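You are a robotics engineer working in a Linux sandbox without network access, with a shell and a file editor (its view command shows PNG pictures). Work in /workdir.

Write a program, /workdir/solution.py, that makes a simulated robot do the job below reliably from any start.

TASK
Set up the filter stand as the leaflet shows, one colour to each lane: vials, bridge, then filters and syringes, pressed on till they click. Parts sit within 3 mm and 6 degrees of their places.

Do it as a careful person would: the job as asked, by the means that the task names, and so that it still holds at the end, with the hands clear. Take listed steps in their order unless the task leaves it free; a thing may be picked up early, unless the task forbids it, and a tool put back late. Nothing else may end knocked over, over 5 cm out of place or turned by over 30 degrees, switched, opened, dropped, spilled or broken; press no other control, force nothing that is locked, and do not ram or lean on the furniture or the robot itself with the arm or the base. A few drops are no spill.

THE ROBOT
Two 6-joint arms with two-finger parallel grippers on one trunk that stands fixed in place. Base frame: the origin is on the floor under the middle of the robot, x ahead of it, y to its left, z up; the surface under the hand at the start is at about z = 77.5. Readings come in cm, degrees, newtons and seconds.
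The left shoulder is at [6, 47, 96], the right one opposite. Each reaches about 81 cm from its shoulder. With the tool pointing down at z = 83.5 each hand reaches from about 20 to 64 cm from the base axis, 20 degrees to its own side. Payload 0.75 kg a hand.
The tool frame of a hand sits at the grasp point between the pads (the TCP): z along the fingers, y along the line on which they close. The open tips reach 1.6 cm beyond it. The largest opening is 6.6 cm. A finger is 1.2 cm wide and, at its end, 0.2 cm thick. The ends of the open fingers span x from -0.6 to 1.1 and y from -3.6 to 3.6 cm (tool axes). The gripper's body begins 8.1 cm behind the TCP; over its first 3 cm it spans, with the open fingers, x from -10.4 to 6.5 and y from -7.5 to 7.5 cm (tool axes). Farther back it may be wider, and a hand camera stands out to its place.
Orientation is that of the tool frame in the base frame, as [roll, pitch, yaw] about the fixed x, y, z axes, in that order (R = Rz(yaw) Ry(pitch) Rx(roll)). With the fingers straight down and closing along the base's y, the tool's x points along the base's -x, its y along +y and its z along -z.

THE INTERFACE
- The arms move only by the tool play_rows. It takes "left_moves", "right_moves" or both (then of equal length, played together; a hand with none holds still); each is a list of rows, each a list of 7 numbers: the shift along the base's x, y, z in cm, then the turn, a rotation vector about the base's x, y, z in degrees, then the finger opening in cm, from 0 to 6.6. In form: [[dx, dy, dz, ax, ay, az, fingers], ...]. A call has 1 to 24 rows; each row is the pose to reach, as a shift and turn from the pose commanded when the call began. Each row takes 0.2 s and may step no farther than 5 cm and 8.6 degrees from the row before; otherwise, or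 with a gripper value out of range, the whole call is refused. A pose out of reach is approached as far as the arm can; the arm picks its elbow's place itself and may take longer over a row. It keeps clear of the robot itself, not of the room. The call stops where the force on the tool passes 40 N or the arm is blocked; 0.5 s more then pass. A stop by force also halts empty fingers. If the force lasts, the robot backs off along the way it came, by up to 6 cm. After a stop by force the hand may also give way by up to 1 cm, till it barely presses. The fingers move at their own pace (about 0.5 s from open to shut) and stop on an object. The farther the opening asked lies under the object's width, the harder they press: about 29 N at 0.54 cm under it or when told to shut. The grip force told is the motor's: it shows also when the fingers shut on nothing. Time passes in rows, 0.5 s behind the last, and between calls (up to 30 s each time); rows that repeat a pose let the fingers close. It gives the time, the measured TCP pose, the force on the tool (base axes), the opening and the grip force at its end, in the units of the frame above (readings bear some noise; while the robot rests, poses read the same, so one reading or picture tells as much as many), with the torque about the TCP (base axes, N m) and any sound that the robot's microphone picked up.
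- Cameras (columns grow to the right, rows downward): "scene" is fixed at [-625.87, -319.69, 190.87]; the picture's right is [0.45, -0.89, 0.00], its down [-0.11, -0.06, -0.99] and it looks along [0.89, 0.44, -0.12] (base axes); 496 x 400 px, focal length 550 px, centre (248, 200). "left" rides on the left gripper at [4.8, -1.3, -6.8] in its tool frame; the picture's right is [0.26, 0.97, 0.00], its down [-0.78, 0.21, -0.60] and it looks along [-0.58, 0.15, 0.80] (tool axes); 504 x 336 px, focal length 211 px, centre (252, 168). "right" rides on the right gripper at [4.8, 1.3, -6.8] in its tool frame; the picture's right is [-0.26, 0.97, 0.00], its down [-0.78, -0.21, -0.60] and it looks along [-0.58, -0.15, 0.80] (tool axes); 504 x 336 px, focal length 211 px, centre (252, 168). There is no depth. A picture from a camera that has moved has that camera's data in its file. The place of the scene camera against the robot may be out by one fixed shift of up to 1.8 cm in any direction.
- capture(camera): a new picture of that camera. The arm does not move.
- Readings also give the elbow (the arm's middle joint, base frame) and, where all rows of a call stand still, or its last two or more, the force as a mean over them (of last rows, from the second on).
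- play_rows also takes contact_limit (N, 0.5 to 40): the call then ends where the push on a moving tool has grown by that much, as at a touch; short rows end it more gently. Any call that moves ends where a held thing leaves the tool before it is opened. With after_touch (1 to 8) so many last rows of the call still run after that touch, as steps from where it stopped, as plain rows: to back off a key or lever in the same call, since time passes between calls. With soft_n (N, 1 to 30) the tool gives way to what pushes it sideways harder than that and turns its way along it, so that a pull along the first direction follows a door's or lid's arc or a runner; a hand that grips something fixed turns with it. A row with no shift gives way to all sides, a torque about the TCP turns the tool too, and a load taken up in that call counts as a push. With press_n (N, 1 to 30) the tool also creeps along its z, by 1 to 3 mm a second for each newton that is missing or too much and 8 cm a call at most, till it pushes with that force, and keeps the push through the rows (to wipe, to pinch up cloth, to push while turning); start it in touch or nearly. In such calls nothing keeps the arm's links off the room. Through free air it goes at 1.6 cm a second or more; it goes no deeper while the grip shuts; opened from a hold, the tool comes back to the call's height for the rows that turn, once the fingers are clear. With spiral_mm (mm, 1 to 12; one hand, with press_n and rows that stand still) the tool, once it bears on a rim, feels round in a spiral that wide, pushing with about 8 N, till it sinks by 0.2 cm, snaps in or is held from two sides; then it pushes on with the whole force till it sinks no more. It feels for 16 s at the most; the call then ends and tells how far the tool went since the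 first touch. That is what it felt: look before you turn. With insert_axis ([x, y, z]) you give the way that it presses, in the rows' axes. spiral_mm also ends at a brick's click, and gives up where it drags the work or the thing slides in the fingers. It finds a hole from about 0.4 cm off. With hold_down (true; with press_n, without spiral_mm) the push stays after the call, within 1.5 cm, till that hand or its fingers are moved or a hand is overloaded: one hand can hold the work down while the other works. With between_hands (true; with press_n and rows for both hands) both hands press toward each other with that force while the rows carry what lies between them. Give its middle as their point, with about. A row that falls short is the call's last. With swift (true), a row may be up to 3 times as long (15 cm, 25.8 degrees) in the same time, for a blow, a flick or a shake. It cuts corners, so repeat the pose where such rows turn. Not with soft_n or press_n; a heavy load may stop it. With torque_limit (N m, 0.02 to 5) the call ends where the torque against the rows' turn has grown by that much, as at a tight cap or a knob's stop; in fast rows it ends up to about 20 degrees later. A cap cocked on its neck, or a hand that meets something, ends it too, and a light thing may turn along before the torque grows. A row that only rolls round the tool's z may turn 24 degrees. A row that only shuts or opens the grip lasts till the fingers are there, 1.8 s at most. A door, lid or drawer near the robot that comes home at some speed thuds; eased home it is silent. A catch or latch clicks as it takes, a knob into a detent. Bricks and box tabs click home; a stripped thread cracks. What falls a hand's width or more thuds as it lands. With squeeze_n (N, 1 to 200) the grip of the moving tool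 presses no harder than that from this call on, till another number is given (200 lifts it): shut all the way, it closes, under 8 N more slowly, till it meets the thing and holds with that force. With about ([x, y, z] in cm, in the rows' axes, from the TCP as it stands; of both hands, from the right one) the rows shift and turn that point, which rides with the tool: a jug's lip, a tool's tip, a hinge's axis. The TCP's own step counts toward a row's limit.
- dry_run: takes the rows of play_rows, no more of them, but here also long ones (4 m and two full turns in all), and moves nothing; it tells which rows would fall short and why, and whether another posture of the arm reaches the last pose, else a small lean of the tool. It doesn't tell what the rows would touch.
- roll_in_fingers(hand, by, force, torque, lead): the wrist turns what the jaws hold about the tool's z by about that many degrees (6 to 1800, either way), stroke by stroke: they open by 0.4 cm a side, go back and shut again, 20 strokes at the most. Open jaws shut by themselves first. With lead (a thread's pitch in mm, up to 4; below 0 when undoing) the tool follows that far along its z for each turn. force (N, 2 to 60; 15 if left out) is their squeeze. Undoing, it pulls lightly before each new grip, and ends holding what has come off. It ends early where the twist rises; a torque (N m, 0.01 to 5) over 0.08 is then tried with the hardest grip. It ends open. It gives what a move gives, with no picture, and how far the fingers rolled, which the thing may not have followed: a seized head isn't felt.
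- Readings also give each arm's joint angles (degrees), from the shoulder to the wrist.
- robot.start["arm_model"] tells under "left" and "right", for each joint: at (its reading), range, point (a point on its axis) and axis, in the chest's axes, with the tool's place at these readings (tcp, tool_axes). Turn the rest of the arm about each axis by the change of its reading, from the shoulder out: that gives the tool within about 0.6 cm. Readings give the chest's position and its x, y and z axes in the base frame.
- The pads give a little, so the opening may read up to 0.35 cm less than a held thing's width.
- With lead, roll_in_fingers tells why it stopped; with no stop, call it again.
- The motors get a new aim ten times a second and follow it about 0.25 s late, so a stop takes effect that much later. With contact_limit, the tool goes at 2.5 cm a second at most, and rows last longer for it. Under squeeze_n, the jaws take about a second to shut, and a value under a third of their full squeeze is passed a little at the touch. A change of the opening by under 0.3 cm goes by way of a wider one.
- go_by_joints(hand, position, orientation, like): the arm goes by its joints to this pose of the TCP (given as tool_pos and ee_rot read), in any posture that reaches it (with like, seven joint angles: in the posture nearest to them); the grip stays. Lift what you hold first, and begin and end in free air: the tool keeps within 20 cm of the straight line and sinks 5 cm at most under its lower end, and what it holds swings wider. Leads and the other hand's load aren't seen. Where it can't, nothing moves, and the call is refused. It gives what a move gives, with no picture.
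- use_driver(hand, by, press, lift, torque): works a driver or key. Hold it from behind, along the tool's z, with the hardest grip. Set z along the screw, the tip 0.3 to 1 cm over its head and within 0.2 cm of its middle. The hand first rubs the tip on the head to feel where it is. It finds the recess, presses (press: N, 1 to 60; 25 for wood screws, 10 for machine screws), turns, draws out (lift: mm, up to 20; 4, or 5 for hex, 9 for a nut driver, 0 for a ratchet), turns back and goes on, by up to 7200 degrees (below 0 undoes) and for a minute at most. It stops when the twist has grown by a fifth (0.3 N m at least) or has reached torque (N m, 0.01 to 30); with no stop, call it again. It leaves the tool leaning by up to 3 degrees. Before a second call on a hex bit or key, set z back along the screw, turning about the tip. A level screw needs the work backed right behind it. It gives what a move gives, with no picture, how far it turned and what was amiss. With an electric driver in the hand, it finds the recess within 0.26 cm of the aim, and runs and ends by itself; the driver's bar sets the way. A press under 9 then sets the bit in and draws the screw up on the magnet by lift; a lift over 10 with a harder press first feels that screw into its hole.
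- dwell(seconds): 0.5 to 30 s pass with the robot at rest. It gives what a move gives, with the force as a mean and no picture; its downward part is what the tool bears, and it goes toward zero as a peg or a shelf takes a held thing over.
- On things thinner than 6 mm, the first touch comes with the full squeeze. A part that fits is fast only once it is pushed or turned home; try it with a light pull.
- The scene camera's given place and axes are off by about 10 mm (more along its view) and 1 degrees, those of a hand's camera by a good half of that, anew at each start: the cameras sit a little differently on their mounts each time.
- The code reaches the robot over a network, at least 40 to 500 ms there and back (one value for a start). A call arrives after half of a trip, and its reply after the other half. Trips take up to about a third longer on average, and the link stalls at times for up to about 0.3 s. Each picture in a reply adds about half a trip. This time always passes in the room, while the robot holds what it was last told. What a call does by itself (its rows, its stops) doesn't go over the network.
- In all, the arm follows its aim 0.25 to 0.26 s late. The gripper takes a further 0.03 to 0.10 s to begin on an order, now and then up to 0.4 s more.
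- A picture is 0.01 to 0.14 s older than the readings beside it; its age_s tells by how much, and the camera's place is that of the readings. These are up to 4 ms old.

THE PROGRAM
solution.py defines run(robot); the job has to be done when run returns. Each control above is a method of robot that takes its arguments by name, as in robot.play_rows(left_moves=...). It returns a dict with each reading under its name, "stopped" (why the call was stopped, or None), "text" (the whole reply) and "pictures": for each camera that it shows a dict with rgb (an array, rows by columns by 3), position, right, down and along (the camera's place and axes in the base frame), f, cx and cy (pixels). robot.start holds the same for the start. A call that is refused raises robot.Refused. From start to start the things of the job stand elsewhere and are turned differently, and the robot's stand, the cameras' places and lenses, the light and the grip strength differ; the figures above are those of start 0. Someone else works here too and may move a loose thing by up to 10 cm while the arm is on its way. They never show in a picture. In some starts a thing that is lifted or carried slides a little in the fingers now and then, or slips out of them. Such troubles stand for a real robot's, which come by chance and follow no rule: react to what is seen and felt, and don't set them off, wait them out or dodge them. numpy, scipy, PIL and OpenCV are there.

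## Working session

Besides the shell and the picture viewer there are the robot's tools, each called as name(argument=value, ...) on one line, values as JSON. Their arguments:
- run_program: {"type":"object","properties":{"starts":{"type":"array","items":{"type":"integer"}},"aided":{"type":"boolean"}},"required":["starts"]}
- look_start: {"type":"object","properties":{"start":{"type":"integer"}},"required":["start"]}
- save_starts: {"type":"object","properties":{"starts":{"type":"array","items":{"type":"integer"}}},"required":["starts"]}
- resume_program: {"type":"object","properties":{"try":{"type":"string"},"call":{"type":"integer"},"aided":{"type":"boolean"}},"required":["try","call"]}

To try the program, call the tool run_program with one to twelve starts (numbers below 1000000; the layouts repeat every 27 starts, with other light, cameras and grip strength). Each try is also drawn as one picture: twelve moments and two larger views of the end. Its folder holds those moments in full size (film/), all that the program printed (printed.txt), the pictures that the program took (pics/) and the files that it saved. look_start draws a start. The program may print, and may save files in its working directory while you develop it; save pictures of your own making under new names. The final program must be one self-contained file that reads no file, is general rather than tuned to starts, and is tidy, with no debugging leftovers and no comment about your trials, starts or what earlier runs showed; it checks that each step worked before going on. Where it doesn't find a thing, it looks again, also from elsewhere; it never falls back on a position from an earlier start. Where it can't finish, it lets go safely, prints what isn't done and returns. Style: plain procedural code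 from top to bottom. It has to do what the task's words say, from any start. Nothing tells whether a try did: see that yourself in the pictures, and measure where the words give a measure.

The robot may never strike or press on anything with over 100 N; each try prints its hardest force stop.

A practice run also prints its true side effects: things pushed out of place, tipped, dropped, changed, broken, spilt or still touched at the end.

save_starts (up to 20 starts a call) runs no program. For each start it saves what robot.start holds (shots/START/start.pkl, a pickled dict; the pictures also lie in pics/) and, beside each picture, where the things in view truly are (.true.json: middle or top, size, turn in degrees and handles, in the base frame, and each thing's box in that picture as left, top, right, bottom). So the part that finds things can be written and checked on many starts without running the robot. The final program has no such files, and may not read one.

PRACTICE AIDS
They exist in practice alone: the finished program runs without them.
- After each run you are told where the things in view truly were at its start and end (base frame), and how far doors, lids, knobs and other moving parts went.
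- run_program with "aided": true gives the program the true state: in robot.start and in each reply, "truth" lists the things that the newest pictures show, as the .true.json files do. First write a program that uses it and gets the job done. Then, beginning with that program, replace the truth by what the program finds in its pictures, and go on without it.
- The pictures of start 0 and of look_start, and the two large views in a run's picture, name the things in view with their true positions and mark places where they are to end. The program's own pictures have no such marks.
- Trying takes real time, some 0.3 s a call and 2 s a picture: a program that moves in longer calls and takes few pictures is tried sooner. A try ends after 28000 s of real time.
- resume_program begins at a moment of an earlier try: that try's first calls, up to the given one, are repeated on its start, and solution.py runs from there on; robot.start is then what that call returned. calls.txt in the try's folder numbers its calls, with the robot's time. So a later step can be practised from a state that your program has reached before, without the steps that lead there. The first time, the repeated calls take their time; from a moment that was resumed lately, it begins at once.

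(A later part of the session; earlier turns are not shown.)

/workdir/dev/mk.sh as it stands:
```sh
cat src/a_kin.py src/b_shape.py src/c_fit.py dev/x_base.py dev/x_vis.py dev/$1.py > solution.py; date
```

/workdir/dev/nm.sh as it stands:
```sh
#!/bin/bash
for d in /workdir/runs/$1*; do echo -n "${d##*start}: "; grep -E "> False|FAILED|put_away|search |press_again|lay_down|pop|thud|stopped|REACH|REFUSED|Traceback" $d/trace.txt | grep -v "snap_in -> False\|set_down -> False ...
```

run_program(starts=[354,356,357,358,359,360,361,362,363,364,372,382])

```text
start 354: the program ran to its end; ended at 905 s after 456 calls; force stops 0; side effects: none; picture: runs/065_start354/film.png
truly, at the start (base frame, cm): filter stand middle [45.8, 24.5, 82.5], turned -111.0 degrees; port bridge middle [29.1, 36.9, 79.3], turned 105.0 degrees; collecting vial middle [45.0, 63.2, 80.3], turned -80.0 degrees; collecting vial middle [60.3, 33.6, 80.3], turned -176.0 degrees; collecting vial middle [45.7, 43.4, 80.3], turned 140.0 degrees; collecting vial middle [63.3, 17.4, 80.3], turned 72.0 degrees; disc filter middle [34.2, -1.8, 79.9], turned -63.0 degrees; sample syringe middle [50.3, -12.1, 84.4], turned -108.0 degrees; disc filter middle [38.9, -11.0, 79.9], turned -63.0 degrees; sample syringe middle [51.9, -7.2, 84.4], turned -108.0 degrees; disc filter middle [31.9, 2.9, 79.9], turned -63.0 degrees; sample syringe middle [55.1, 2.7, 84.4], turned -108.0 degrees; disc filter middle [36.6, -6.4, 79.9], turned -63.0 degrees; sample syringe middle [53.5, -2.2, 84.4], turned -108.0 degrees; filter block middle [35.4, -4.1, 78.5], turned -63.0 degrees; syringe block middle [52.7, -4.7, 79.9], turned -108.0 degrees
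truly, at the end (base frame, cm): filter stand middle [45.7, 24.5, 82.5], turned -111.0 degrees; port bridge middle [45.7, 24.4, 86.4], turned -111.0 degrees; collecting vial middle [43.0, 17.4, 81.0], turned -34.0 degrees; disc filter middle [48.3, 31.4, 88.9], turned 14.0 degrees; sample syringe middle [48.3, 31.4, 95.7], turned -174.0 degrees; disc filter middle [46.6, 26.8, 88.9], turned -177.0 degrees; sample syringe middle [46.6, 26.8, 95.7], turned 177.0 degrees; disc filter middle [44.8, 22.1, 88.9], turned 54.0 degrees; sample syringe middle [44.8, 22.1, 95.7], turned -142.0 degrees; disc filter middle [43.1, 17.4, 88.9], turned 6.0 degrees; sample syringe middle [43.1, 17.4, 95.7], turned 1.0 degrees; monitor middle [49.4, -41.6, 95.5], turned -102.0 degrees; filter block middle [35.3, -4.0, 78.5], turned -63.0 degrees; vial tray middle [44.0, 52.0, 78.1], turned -90.0 degrees
The filter stand is set up.
calls 457 cpu 41 heard ['snap', 'snap', 'snap', 'snap', 'snap, pop', 'snap', 'snap', 'snap, pop', 'snap', 'snap, pop', 'snap']

start 356: the program ran to its end; ended at 701 s after 409 calls; force stops 0; side effects: none; picture: runs/065_start356/film.png
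truly, at the start (base frame, cm): filter stand middle [45.5, -2.0, 82.5], turned -97.0 degrees; port bridge middle [32.3, -7.4, 79.3], turned -90.0 degrees; collecting vial middle [52.8, 30.3, 80.3], turned -63.0 degrees; collecting vial middle [34.7, 14.3, 80.3], turned -115.0 degrees; disc filter middle [37.8, -32.5, 79.9], turned -127.0 degrees; sample syringe middle [52.3, -45.8, 84.4], turned -97.0 degrees; disc filter middle [31.6, -40.9, 79.9], turned -127.0 degrees; sample syringe middle [53.0, -40.7, 84.4], turned -97.0 degrees; disc filter middle [40.9, -28.4, 79.9], turned -127.0 degrees; sample syringe middle [54.3, -30.4, 84.4], turned -97.0 degrees; disc filter middle [34.7, -36.7, 79.9], turned -127.0 degrees; sample syringe middle [53.6, -35.5, 84.4], turned -97.0 degrees; vial tray middle [44.0, 22.0, 78.1], turned -90.0 degrees; filter block middle [36.2, -34.6, 78.5], turned -127.0 degrees; syringe block middle [53.3, -38.1, 79.9], turned -97.0 degrees; filter leaflet middle [76.2, 5.6, 90.8], turned -83.0 degrees
truly, at the end (base frame, cm): filter stand middle [45.5, -2.0, 82.5], turned -97.0 degrees; port bridge middle [45.4, -2.1, 86.4], turned -97.0 degrees; collecting vial middle [46.4, 5.4, 81.0], turned -140.0 degrees; collecting vial middle [45.8, 0.4, 81.0], turned -3.0 degrees; collecting vial middle [45.2, -4.5, 81.0], turned 69.0 degrees; collecting vial middle [44.5, -9.5, 81.0], turned -104.0 degrees; disc filter middle [46.3, 5.4, 88.9], turned 156.0 degrees; sample syringe middle [46.3, 5.4, 95.7], turned -63.0 degrees; sample syringe middle [45.7, 0.4, 95.7], turned -71.0 degrees; disc filter middle [45.1, -4.5, 88.9], turned -172.0 degrees; sample syringe middle [45.1, -4.5, 95.7], turned 89.0 degrees; disc filter middle [44.5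, -9.5, 88.9], turned -172.0 degrees; sample syringe middle [44.5, -9.5, 95.7], turned 121.0 degrees; filter block middle [36.2, -34.6, 78.5], turned -126.0 degrees; vial tray middle [44.0, 22.0, 78.1], turned -90.0 degrees; syringe block middle [53.3, -38.1, 79.9], turned -98.0 degrees
The filter stand is set up.
calls 410 cpu 49 heard ['snap', 'snap', 'snap', 'snap', 'snap', 'snap, pop', 'snap', 'snap', 'snap']

start 357: the program ran to its end; ended at 1015 s after 569 calls; force stops 0; side effects: none; picture: runs/065_start357/film.png
truly, at the start (base frame, cm): filter stand middle [58.2, 19.0, 82.5], turned -111.0 degrees; port bridge middle [43.0, 16.8, 79.3], turned -94.0 degrees; collecting vial middle [60.8, 53.2, 80.7], turned -40.0 degrees; collecting vial middle [33.0, 16.4, 80.3], turned -30.0 degrees; collecting vial middle [30.5, 46.9, 80.3], turned 57.0 degrees; collecting vial middle [41.8, 45.9, 80.3], turned 58.0 degrees; disc filter middle [36.2, -7.2, 79.9], turned -71.0 degrees; disc filter middle [39.6, -17.0, 79.9], turned -71.0 degrees; disc filter middle [34.6, -2.3, 79.9], turned -71.0 degrees; disc filter middle [37.9, -12.1, 79.9], turned -71.0 degrees; sample syringe middle [55.1, -10.3, 84.4], turned -62.0 degrees; monitor middle [54.6, -46.8, 95.5], turned -103.0 degrees; filter block middle [37.1, -9.7, 78.5], turned -71.0 degrees; syringe block middle [56.3, -12.6, 79.9], turned -62.0 degrees
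truly, at the end (base frame, cm): filter stand middle [58.2, 19.0, 82.5], turned -111.0 degrees; port bridge middle [58.1, 19.0, 86.4], turned -111.0 degrees; collecting vial middle [57.2, 16.7, 81.0], turned -138.0 degrees; collecting vial middle [55.4, 12.0, 81.0], turned -130.0 degrees; disc filter middle [60.8, 26.0, 88.9], turned 21.0 degrees; sample syringe middle [60.8, 26.0, 95.7], turned -97.0 degrees; disc filter middle [59.0, 21.3, 88.9], turned -107.0 degrees; sample syringe middle [59.0, 21.3, 95.7], turned -98.0 degrees; disc filter middle [57.2, 16.6, 88.9], turned -59.0 degrees; sample syringe middle [57.2, 16.6, 95.7], turned -49.0 degrees; disc filter middle [55.4, 12.0, 88.9], turned -114.0 degrees; sample syringe middle [55.4, 12.0, 95.7], turned -25.0 degrees; monitor middle [54.6, -46.8, 95.5], turned -103.0 degrees; filter block middle [37.0, -9.6, 78.5], turned -71.0 degrees
The filter stand is set up.
calls 570 cpu 78 heard ['snap', 'snap', 'snap', 'snap', 'snap', 'snap', 'snap', 'snap']

start 358: the program ran to its end; ended at 697 s after 445 calls; force stops 0; side effects: none; picture: runs/065_start358/film.png
truly, at the start (base frame, cm): filter stand middle [55.0, 3.0, 82.5], turned 128.0 degrees; port bridge middle [39.7, -0.5, 79.3], turned -90.0 degrees; collecting vial middle [32.6, 13.0, 80.3], turned -165.0 degrees; collecting vial middle [31.7, 21.6, 80.3], turned -139.0 degrees; collecting vial middle [40.1, 32.7, 80.3], turned 46.0 degrees; disc filter middle [39.3, -27.7, 79.9], turned -72.0 degrees; sample syringe middle [71.7, -35.6, 84.4], turned -64.0 degrees; disc filter middle [42.5, -37.6, 79.9], turned -72.0 degrees; sample syringe middle [69.4, -30.9, 84.4], turned -64.0 degrees; disc filter middle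 [37.7, -22.8, 79.9], turned -72.0 degrees; sample syringe middle [65.0, -21.5, 84.4], turned -64.0 degrees; disc filter middle [40.9, -32.7, 79.9], turned -72.0 degrees; sample syringe middle [67.2, -26.2, 84.4], turned -64.0 degrees; filter block middle [40.1, -30.2, 78.5], turned -72.0 degrees; vial tray middle [54.3, 27.6, 78.1], turned -109.0 degrees
truly, at the end (base frame, cm): filter stand middle [55.0, 3.0, 82.5], turned 128.0 degrees; port bridge middle [55.0, 2.9, 86.4], turned 128.0 degrees; collecting vial middle [59.5, -2.9, 81.0], turned 2.0 degrees; collecting vial middle [56.5, 1.0, 81.0], turned -33.0 degrees; disc filter middle [59.5, -3.0, 88.9], turned -169.0 degrees; sample syringe middle [59.5, -3.0, 95.7], turned 19.0 degrees; disc filter middle [56.5, 0.9, 88.9], turned 84.0 degrees; sample syringe middle [56.5, 0.9, 95.7], turned 19.0 degrees; sample syringe middle [53.4, 4.9, 95.7], turned 8.0 degrees; disc filter middle [50.4, 8.8, 88.9], turned 82.0 degrees; sample syringe middle [50.4, 8.8, 95.7], turned -28.0 degrees; filter block middle [40.0, -30.2, 78.5], turned -72.0 degrees
The filter stand is set up.
calls 446 cpu 44 heard ['snap', 'snap', 'snap', 'snap', 'snap', 'snap', 'snap', 'snap']

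start 359: the program ran to its end; ended at 695 s after 404 calls; force stops 0; side effects: none; picture: runs/065_start359/film.png
truly, at the start (base frame, cm): filter stand middle [50.7, -8.7, 82.5], turned -94.0 degrees; port bridge middle [28.9, -12.5, 79.3], turned 108.0 degrees; collecting vial middle [59.7, 10.2, 80.3], turned 177.0 degrees; disc filter middle [42.4, -38.5, 79.9], turned -101.0 degrees; sample syringe middle [61.3, -47.6, 84.4], turned -74.0 degrees; disc filter middle [40.4, -48.7, 79.9], turned -101.0 degrees; sample syringe middle [59.8, -42.6, 84.4], turned -74.0 degrees; disc filter middle [43.5, -33.4, 79.9], turned -101.0 degrees; sample syringe middle [56.9, -32.6, 84.4], turned -74.0 degrees; disc filter middle [41.4, -43.6, 79.9], turned -101.0 degrees; sample syringe middle [58.4, -37.6, 84.4], turned -74.0 degrees; filter block middle [41.9, -41.1, 78.5], turned -101.0 degrees; monitor middle [49.4, -76.6, 95.5], turned -102.0 degrees; syringe block middle [59.1, -40.1, 79.9], turned -74.0 degrees; vial tray middle [44.0, 17.0, 78.1], turned -90.0 degrees
truly, at the end (base frame, cm): filter stand middle [50.7, -8.7, 82.5], turned -94.0 degrees; port bridge middle [50.6, -8.8, 86.4], turned -94.0 degrees; collecting vial middle [51.2, -1.3, 81.0], turned 173.0 degrees; collecting vial middle [50.9, -6.3, 81.0], turned 27.0 degrees; collecting vial middle [50.5, -11.2, 81.0], turned 137.0 degrees; collecting vial middle [50.0, -16.3, 81.0], turned 149.0 degrees; disc filter middle [51.2, -1.3, 88.9], turned 176.0 degrees; sample syringe middle [51.2, -1.3, 95.7], turned 11.0 degrees; disc filter middle [50.8, -6.3, 88.9], turned 8.0 degrees; sample syringe middle [50.8, -6.3, 95.7], turned -21.0 degrees; disc filter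 middle [50.4, -11.3, 88.9], turned 0.0 degrees; sample syringe middle [50.4, -11.3, 95.7], turned 27.0 degrees; disc filter middle [50.1, -16.3, 88.9], turned -16.0 degrees; sample syringe middle [50.1, -16.3, 95.7], turned 67.0 degrees; filter block middle [41.9, -41.1, 78.5], turned -101.0 degrees; vial tray middle [44.0, 17.0, 78.1], turned -90.0 degrees
The filter stand is set up.
calls 405 cpu 54 heard ['snap', 'snap', 'snap', 'snap', 'snap', 'snap', 'snap', 'snap']

start 360: the program ran to its end; ended at 680 s after 403 calls; force stops 0; side effects: none; picture: runs/065_start360/film.png
truly, at the start (base frame, cm): filter stand middle [47.9, 22.9, 82.5], turned -91.0 degrees; port bridge middle [31.9, 20.1, 79.3], turned 75.0 degrees; collecting vial middle [67.7, 24.9, 80.3], turned 155.0 degrees; collecting vial middle [57.3, 34.5, 80.3], turned 7.0 degrees; collecting vial middle [32.5, 53.7, 80.3], turned -85.0 degrees; collecting vial middle [33.7, 63.5, 80.3], turned -50.0 degrees; disc filter middle [32.9, -4.2, 79.9], turned -105.0 degrees; sample syringe middle [48.5, -12.2, 84.4], turned -94.0 degrees; disc filter middle [30.2, -14.2, 79.9], turned -105.0 degrees; sample syringe middle [48.9, -7.0, 84.4], turned -94.0 degrees; disc filter middle [34.2, 0.9, 79.9], turned -105.0 degrees; sample syringe middle [49.7, 3.4, 84.4], turned -94.0 degrees; disc filter middle [31.5, -9.2, 79.9], turned -105.0 degrees; sample syringe middle [49.3, -1.8, 84.4], turned -94.0 degrees; filter block middle [32.2, -6.7, 78.5], turned -105.0 degrees; syringe block middle [49.1, -4.4, 79.9], turned -94.0 degrees
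truly, at the end (base frame, cm): filter stand middle [47.9, 22.9, 82.5], turned -91.0 degrees; port bridge middle [47.9, 22.9, 86.4], turned -91.0 degrees; collecting vial middle [47.9, 25.4, 81.0], turned 70.0 degrees; collecting vial middle [47.9, 20.4, 81.0], turned 121.0 degrees; collecting vial middle [47.8, 15.5, 81.0], turned 95.0 degrees; disc filter middle [48.0, 30.4, 88.9], turned -56.0 degrees; sample syringe middle [48.0, 30.4, 95.7], turned -170.0 degrees; disc filter middle [48.0, 25.4, 88.9], turned 56.0 degrees; sample syringe middle [48.0, 25.4, 95.7], turned 170.0 degrees; disc filter middle [47.9, 20.4, 88.9], turned -9.0 degrees; sample syringe middle [47.9, 20.4, 95.7], turned -22.0 degrees; disc filter middle [47.8, 15.4, 88.9], turned -80.0 degrees; sample syringe middle [47.8, 15.4, 95.7], turned 10.0 degrees; monitor middle [49.4, -41.6, 95.5], turned -102.0 degrees; filter block middle [32.3, -6.7, 78.5], turned -105.0 degrees; vial tray middle [44.0, 52.0, 78.1], turned -90.0 degrees
The filter stand is set up.
calls 404 cpu 44 heard ['snap', 'snap', 'snap', 'snap', 'snap', 'snap', 'snap', 'snap']

start 361: the program ran to its end; ended at 712 s after 431 calls; force stops 0; side effects: none; picture: runs/065_start361/film.png
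truly, at the start (base frame, cm): filter stand middle [45.9, 26.4, 82.5], turned -93.0 degrees; port bridge middle [32.2, 15.9, 79.3], turned 92.0 degrees; collecting vial middle [29.0, 54.8, 80.3], turned 176.0 degrees; collecting vial middle [58.3, 29.7, 80.3], turned -114.0 degrees; collecting vial middle [55.6, 44.9, 80.3], turned 108.0 degrees; disc filter middle [41.8, -3.1, 79.9], turned -102.0 degrees; disc filter middle [42.9, 2.0, 79.9], turned -102.0 degrees; disc filter middle [40.8, -8.2, 79.9], turned -102.0 degrees; monitor middle [49.4, -41.6, 95.5], turned -102.0 degrees; vial tray middle [44.0, 52.0, 78.1], turned -90.0 degrees; filter block middle [41.3, -5.7, 78.5], turned -102.0 degrees
truly, at the end (base frame, cm): filter stand middle [45.9, 26.4, 82.5], turned -93.0 degrees; port bridge middle [45.9, 26.5, 86.4], turned -93.0 degrees; collecting vial middle [45.8, 24.0, 81.0], turned 44.0 degrees; collecting vial middle [45.5, 18.9, 81.0], turned 88.0 degrees; disc filter middle [46.3, 34.0, 88.9], turned -87.0 degrees; sample syringe middle [46.3, 34.0, 95.7], turned -153.0 degrees; disc filter middle [46.1, 29.0, 88.9], turned -166.0 degrees; sample syringe middle [46.1, 29.0, 95.7], turned -164.0 degrees; disc filter middle [45.8, 24.0, 88.9], turned -94.0 degrees; sample syringe middle [45.8, 24.0, 95.7], turned -120.0 degrees; disc filter middle [45.6, 19.0, 88.9], turned -87.0 degrees; sample syringe middle [45.6, 19.0, 95.7], turned 1.0 degrees; monitor middle [49.4, -41.6, 95.5], turned -102.0 degrees; filter block middle [41.4, -5.6, 78.5], turned -102.0 degrees
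The filter stand is set up.
calls 432 cpu 46 heard ['snap', 'snap', 'snap', 'snap', 'snap', 'snap', 'snap', 'snap']

start 362: the program ran to its end; ended at 601 s after 396 calls; force stops 0; side effects: none; picture: runs/065_start362/film.png
truly, at the start (base frame, cm): filter stand middle [55.3, -6.9, 82.5], turned -10.0 degrees; port bridge middle [31.9, -11.6, 79.3], turned 71.0 degrees; collecting vial middle [50.8, 7.7, 80.3], turned -132.0 degrees; collecting vial middle [61.2, 29.7, 80.3], turned -40.0 degrees; collecting vial middle [36.3, 18.7, 80.3], turned 20.0 degrees; collecting vial middle [45.2, 10.7, 80.3], turned -150.0 degrees; disc filter middle [46.0, -27.1, 79.9], turned -89.0 degrees; sample syringe middle [60.3, -38.2, 84.4], turned -110.0 degrees; disc filter middle [46.1, -37.5, 79.9], turned -89.0 degrees; sample syringe middle [62.0, -33.3, 84.4], turned -110.0 degrees; disc filter middle [45.9, -21.9, 79.9], turned -89.0 degrees; sample syringe middle [65.5, -23.5, 84.4], turned -110.0 degrees; disc filter middle [46.1, -32.3, 79.9], turned -89.0 degrees; sample syringe middle [63.8, -28.4, 84.4], turned -110.0 degrees; filter block middle [46.0, -29.7, 78.5], turned -89.0 degrees; vial tray middle [49.0, 27.0, 78.1], turned -90.0 degrees
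truly, at the end (base frame, cm): filter stand middle [55.3, -6.9, 82.5], turned -10.0 degrees; port bridge middle [55.2, -6.9, 86.4], turned -10.0 degrees; collecting vial middle [47.9, -5.6, 81.0], turned -35.0 degrees; collecting vial middle [52.8, -6.5, 81.0], turned -23.0 degrees; collecting vial middle [57.7, -7.4, 81.0], turned 8.0 degrees; collecting vial middle [62.6, -8.3, 81.0], turned 179.0 degrees; disc filter middle [47.8, -5.6, 88.9], turned 169.0 degrees; sample syringe middle [47.8, -5.6, 95.7], turned -52.0 degrees; disc filter middle [52.7, -6.5, 88.9], turned -104.0 degrees; sample syringe middle [52.7, -6.5, 95.7], turned -68.0 degrees; disc filter middle [57.7, -7.4, 88.9], turned 177.0 degrees; sample syringe middle [57.7, -7.4, 95.7], turned -28.0 degrees; disc filter middle [62.6, -8.2, 88.9], turned -5.0 degrees; sample syringe middle [62.6, -8.2, 95.7], turned 1.0 degrees; filter block middle [46.1, -29.8, 78.5], turned -89.0 degrees; vial tray middle [49.0, 27.0, 78.1], turned -90.0 degrees
The filter stand is set up.
calls 397 cpu 50 heard ['snap', 'snap', 'snap', 'snap', 'snap', 'snap', 'snap', 'snap']

start 363: the program ran to its end; ended at 948 s after 433 calls; force stops 0; side effects: none; picture: runs/065_start363/film.png
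truly, at the start (base frame, cm): filter stand middle [56.0, 2.8, 82.5], turned -94.0 degrees; port bridge middle [39.1, -3.7, 79.3], turned -100.0 degrees; collecting vial middle [61.8, 28.7, 80.3], turned 125.0 degrees; collecting vial middle [34.6, 25.0, 80.3], turned 12.0 degrees; collecting vial middle [30.2, 19.1, 80.3], turned 151.0 degrees; disc filter middle [50.1, -26.4, 79.9], turned -89.0 degrees; sample syringe middle [68.9, -34.6, 84.4], turned -54.0 degrees; disc filter middle [50.3, -36.8, 79.9], turned -89.0 degrees; sample syringe middle [65.8, -30.4, 84.4], turned -54.0 degrees; disc filter middle [50.0, -21.2, 79.9], turned -89.0 degrees; sample syringe middle [59.6, -22.1, 84.4], turned -54.0 degrees; disc filter middle [50.2, -31.6, 79.9], turned -89.0 degrees; sample syringe middle [62.7, -26.2, 84.4], turned -54.0 degrees; filter block middle [50.2, -29.0, 78.5], turned -89.0 degrees; vial tray middle [49.4, 26.5, 78.1], turned -95.0 degrees; syringe block middle [64.2, -28.3, 79.9], turned -54.0 degrees
truly, at the end (base frame, cm): filter stand middle [56.0, 2.8, 82.5], turned -94.0 degrees; port bridge middle [55.9, 2.8, 86.4], turned -94.0 degrees; collecting vial middle [56.1, 5.3, 81.0], turned 36.0 degrees; collecting vial middle [55.7, 0.3, 81.0], turned 122.0 degrees; collecting vial middle [55.4, -4.7, 81.0], turned 150.0 degrees; disc filter middle [56.4, 10.3, 88.9], turned -16.0 degrees; sample syringe middle [56.4, 10.3, 95.7], turned -96.0 degrees; disc filter middle [56.1, 5.3, 88.9], turned 14.0 degrees; sample syringe middle [56.1, 5.3, 95.7], turned -44.0 degrees; disc filter middle [55.7, 0.3, 88.9], turned 5.0 degrees; sample syringe middle [55.7, 0.3, 95.7], turned -7.0 degrees; disc filter middle [55.4, -4.7, 88.9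], turned -11.0 degrees; sample syringe middle [55.4, -4.7, 95.7], turned 33.0 degrees; vial tray middle [49.4, 26.5, 78.1], turned -95.0 degrees; filter block middle [50.2, -29.0, 78.5], turned -89.0 degrees
The filter stand is set up.
calls 434 cpu 110 heard ['snap', 'snap', 'snap', 'snap', 'snap', 'snap', 'snap', 'snap']

start 364: the program ran to its end; ended at 747 s after 442 calls; force stops 0; side effects: none; picture: runs/065_start364/film.png
truly, at the start (base frame, cm): filter stand middle [51.4, 1.8, 82.5], turned 97.0 degrees; port bridge middle [38.2, -12.5, 79.3], turned 79.0 degrees; collecting vial middle [39.7, 12.9, 80.3], turned -41.0 degrees; collecting vial middle [49.6, 31.4, 80.3], turned 148.0 degrees; collecting vial middle [54.8, 18.6, 80.3], turned 82.0 degrees; collecting vial middle [63.2, 33.4, 80.7], turned 64.0 degrees; disc filter middle [49.1, -24.6, 79.9], turned -95.0 degrees; sample syringe middle [61.1, -31.5, 84.4], turned -120.0 degrees; disc filter middle [48.3, -34.9, 79.9], turned -95.0 degrees; sample syringe middle [63.8, -27.0, 84.4], turned -120.0 degrees; disc filter middle [49.6, -19.4, 79.9], turned -95.0 degrees; sample syringe middle [69.0, -18.0, 84.4], turned -120.0 degrees; disc filter middle [48.7, -29.8, 79.9], turned -95.0 degrees; sample syringe middle [66.4, -22.5, 84.4], turned -120.0 degrees; filter block middle [48.9, -27.2, 78.5], turned -95.0 degrees; syringe block middle [65.1, -24.8, 79.9], turned -120.0 degrees
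truly, at the end (base frame, cm): filter stand middle [51.4, 1.8, 82.5], turned 97.0 degrees; port bridge middle [51.4, 1.8, 86.4], turned 97.0 degrees; collecting vial middle [52.4, -5.6, 81.0], turned -13.0 degrees; collecting vial middle [51.7, -0.6, 81.0], turned -112.0 degrees; collecting vial middle [51.1, 4.3, 81.0], turned 62.0 degrees; collecting vial middle [50.5, 9.2, 81.0], turned -4.0 degrees; disc filter middle [52.3, -5.6, 88.9], turned 6.0 degrees; sample syringe middle [52.3, -5.6, 95.7], turned -91.0 degrees; disc filter middle [51.7, -0.6, 88.9], turned 22.0 degrees; sample syringe middle [51.7, -0.6, 95.7], turned -83.0 degrees; disc filter middle [51.1, 4.3, 88.9], turned -161.0 degrees; sample syringe middle [51.1, 4.3, 95.7], turned -83.0 degrees; disc filter middle [50.4, 9.3, 88.9], turned 8.0 degrees; sample syringe middle [50.4, 9.3, 95.7], turned -59.0 degrees; filter block middle [48.9, -27.2, 78.5], turned -95.0 degrees
The filter stand is set up.
calls 443 cpu 48 heard ['snap', 'snap', 'snap', 'snap', 'snap', 'snap, pop', 'snap', 'snap', 'pop', 'snap', 'snap']

start 372: the program ran to its end; ended at 651 s after 408 calls; force stops 0; side effects: none; picture: runs/065_start372/film.png
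truly, at the start (base frame, cm): filter stand middle [47.2, 24.2, 82.5], turned -86.0 degrees; port bridge middle [31.4, 23.0, 79.3], turned -120.0 degrees; collecting vial middle [26.0, 46.2, 80.3], turned -73.0 degrees; collecting vial middle [65.5, 23.2, 80.3], turned 125.0 degrees; collecting vial middle [31.8, 38.8, 80.3], turned -92.0 degrees; collecting vial middle [45.1, 53.6, 80.7], turned -100.0 degrees; disc filter middle [37.8, -2.5, 79.9], turned -97.0 degrees; sample syringe middle [51.1, -12.2, 84.4], turned -83.0 degrees; disc filter middle [36.6, -12.9, 79.9], turned -97.0 degrees; sample syringe middle [50.5, -7.0, 84.4], turned -83.0 degrees; disc filter middle [38.4, 2.6, 79.9], turned -97.0 degrees; sample syringe middle [49.3, 3.3, 84.4], turned -83.0 degrees; disc filter middle [37.2, -7.7, 79.9], turned -97.0 degrees; sample syringe middle [49.9, -1.8, 84.4], turned -83.0 degrees; filter block middle [37.5, -5.1, 78.5], turned -97.0 degrees; syringe block middle [50.2, -4.4, 79.9], turned -83.0 degrees
truly, at the end (base frame, cm): filter stand middle [47.2, 24.2, 82.5], turned -86.0 degrees; port bridge middle [47.2, 24.1, 86.4], turned -86.0 degrees; collecting vial middle [47.4, 21.7, 81.0], turned -23.0 degrees; collecting vial middle [47.7, 16.6, 81.0], turned -39.0 degrees; disc filter middle [46.7, 31.6, 88.9], turned -59.0 degrees; sample syringe middle [46.7, 31.6, 95.7], turned -166.0 degrees; disc filter middle [47.0, 26.6, 88.9], turned -155.0 degrees; sample syringe middle [47.0, 26.6, 95.7], turned 171.0 degrees; disc filter middle [47.3, 21.6, 88.9], turned -76.0 degrees; sample syringe middle [47.3, 21.6, 95.7], turned 162.0 degrees; disc filter middle [47.6, 16.6, 88.9], turned -83.0 degrees; sample syringe middle [47.6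, 16.6, 95.7], turned -13.0 degrees; monitor middle [49.4, -41.6, 95.5], turned -102.0 degrees; filter block middle [37.5, -5.1, 78.5], turned -97.0 degrees
The filter stand is set up.
calls 409 cpu 50 heard ['snap', 'snap', 'snap', 'snap', 'snap', 'snap, pop', 'snap', 'snap, pop', 'snap', 'snap']

start 382: the program ran to its end; ended at 682 s after 419 calls; force stops 0; side effects: none; picture: runs/065_start382/film.png
truly, at the start (base frame, cm): filter stand middle [51.0, 7.9, 82.5], turned 101.0 degrees; port bridge middle [37.7, -0.4, 79.3], turned 92.0 degrees; collecting vial middle [62.5, 33.8, 80.3], turned 161.0 degrees; collecting vial middle [35.6, 19.5, 80.3], turned 23.0 degrees; collecting vial middle [66.5, 20.9, 80.3], turned -91.0 degrees; collecting vial middle [69.6, 35.4, 80.3], turned -106.0 degrees; disc filter middle [45.5, -23.6, 79.9], turned -79.0 degrees; sample syringe middle [64.2, -36.2, 84.4], turned -72.0 degrees; disc filter middle [47.4, -33.8, 79.9], turned -79.0 degrees; sample syringe middle [62.6, -31.2, 84.4], turned -72.0 degrees; disc filter middle [44.5, -18.5, 79.9], turned -79.0 degrees; sample syringe middle [59.4, -21.4, 84.4], turned -72.0 degrees; disc filter middle [46.5, -28.7, 79.9], turned -79.0 degrees; sample syringe middle [61.0, -26.3, 84.4], turned -72.0 degrees; filter block middle [46.0, -26.1, 78.5], turned -79.0 degrees; syringe block middle [61.8, -28.8, 79.9], turned -72.0 degrees
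truly, at the end (base frame, cm): filter stand middle [51.0, 7.9, 82.5], turned 101.0 degrees; port bridge middle [51.0, 7.9, 86.4], turned 101.0 degrees; collecting vial middle [52.4, 0.6, 81.0], turned 51.0 degrees; collecting vial middle [51.4, 5.5, 81.0], turned -112.0 degrees; collecting vial middle [50.6, 10.3, 81.0], turned -34.0 degrees; collecting vial middle [49.6, 15.2, 81.0], turned -33.0 degrees; disc filter middle [52.4, 0.5, 88.9], turned 10.0 degrees; sample syringe middle [52.4, 0.5, 95.7], turned 49.0 degrees; disc filter middle [51.5, 5.4, 88.9], turned 34.0 degrees; sample syringe middle [51.5, 5.4, 95.7], turned 41.0 degrees; disc filter middle [50.5, 10.3, 88.9], turned 34.0 degrees; sample syringe middle [50.5, 10.3, 95.7], turned -4.0 degrees; disc filter middle [49.6, 15.2, 88.9], turned -5.0 degrees; sample syringe middle [49.6, 15.2, 95.7], turned -30.0 degrees; filter block middle [46.0, -26.1, 78.5], turned -79.0 degrees; vial tray middle [54.0, 32.0, 78.1], turned -90.0 degrees
The filter stand is set up.
calls 420 cpu 52 heard ['snap', 'snap', 'snap', 'snap', 'snap', 'snap', 'snap', 'snap']
```

```bash
cd /workdir && tail -20 /tmp/fz.out; grep -c CRASH /tmp/fz.out; cat mk.sh; dev/nm.sh 065; ps aux | grep fz.py | head
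```

```text
16 341 0 near 0.01 calls 70 cpu 3 holds [None, None] Not fitted: red vial, yellow vial, green vial, blue vial, bridge, red
17 346 344 blank 0.00 calls 367 still going
18 351 190 random 0.00 calls 32 still going
19 343 186 near 0.01 calls 68 still going
20 351 135 near 0.00 calls 84 still going
21 337 323 blank 0.01 calls 284 still going
22 347 153 random 0.01 calls 79 still going
23 330 348 near 0.01 calls 49 still going
24 339 0 near 0.00 calls 86 still going
25 341 103 blank 0.04 calls 431 still going
26 350 243 random 0.01 calls 70 still going
27 330 348 near 0.00 calls 49 still going
28 344 353 near 0.00 calls 42 cpu 7 holds [None, None] The filter stand is set up.
29 352 43 blank 0.01 calls 287 still going
30 332 114 random 0.04 calls 72 still going
31 342 392 near 0.01 calls 57 still going
32 351 0 near 0.00 calls 70 cpu 4 holds [None, None] Not fitted: red vial, yellow vial, green vial, blue vial, bridge, red
33 351 203 blank 0.01 calls 331 still going
0
#!/bin/sh
cd /workdir; cat src/*.py > solution.py; [ "$1" = final ] || cat dev/tail.py >> solution.py; python3 -c "compile(open('solution.py').read(),'s','exec')"
354: 294 lower left green syringe 1.27 -> False|321  snap, pop |324 press_again green filter|395  snap, pop |398 press_again yellow filter|437  snap, pop |440 press_again red filter|
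356: 342  snap, pop |345 press_again blue filter|
357: 328 fit_part right blue syringe -> False|328 put_away right blue syringe|350 travel FAILED left [53.16 -7.78 86.53]|350 take -> False|372 fit_part right blue syringe -> False|372 put_away right blue syringe|516 lower right red syringe 0.35 -> False|
358: 139 lower left green vial 0.35 -> False|
359: 
360: 
361: 375 travel FAILED right [ 53.69 -14.31 92.34]|
362: 
363: 
364: 357  snap, pop |360 press_again blue filter|399  pop |401 press_again green filter|
372: 326  snap, pop |329 press_again blue filter|363  snap, pop |366 press_again yellow filter|
382: 
agent    21118  0.0  0.0   4320  2680 ?        S    15:17   0:00 grep fz.py
```

```bash
cd /workdir && cat dev/s.sh; dev/s.sh 357 290 400 2>&1 | cut -c1-220 | head -150
```

```text
#!/bin/bash
grep -v "plan_route\|best_order" /workdir/runs/*$1/trace.txt | awk -v a=$2 -v b=$3 '$1>=a && $1<=b' | grep -v "deliver -> None" | sed 's/  */ /g; s/look right/lr/; s/look left/ll/' | cut -c1-150| tr '\n' '|'; echo
290 !! play_rows None snap |290 lower -> True|290 snap_in -> True|292 fit_part -> True|292 ll yellow filter -> s b bv rf yf gf bf ys gs bs fb sb|293 deliver green syringe|293 plan left green syringe at [52.57 -5.95 78.32
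```

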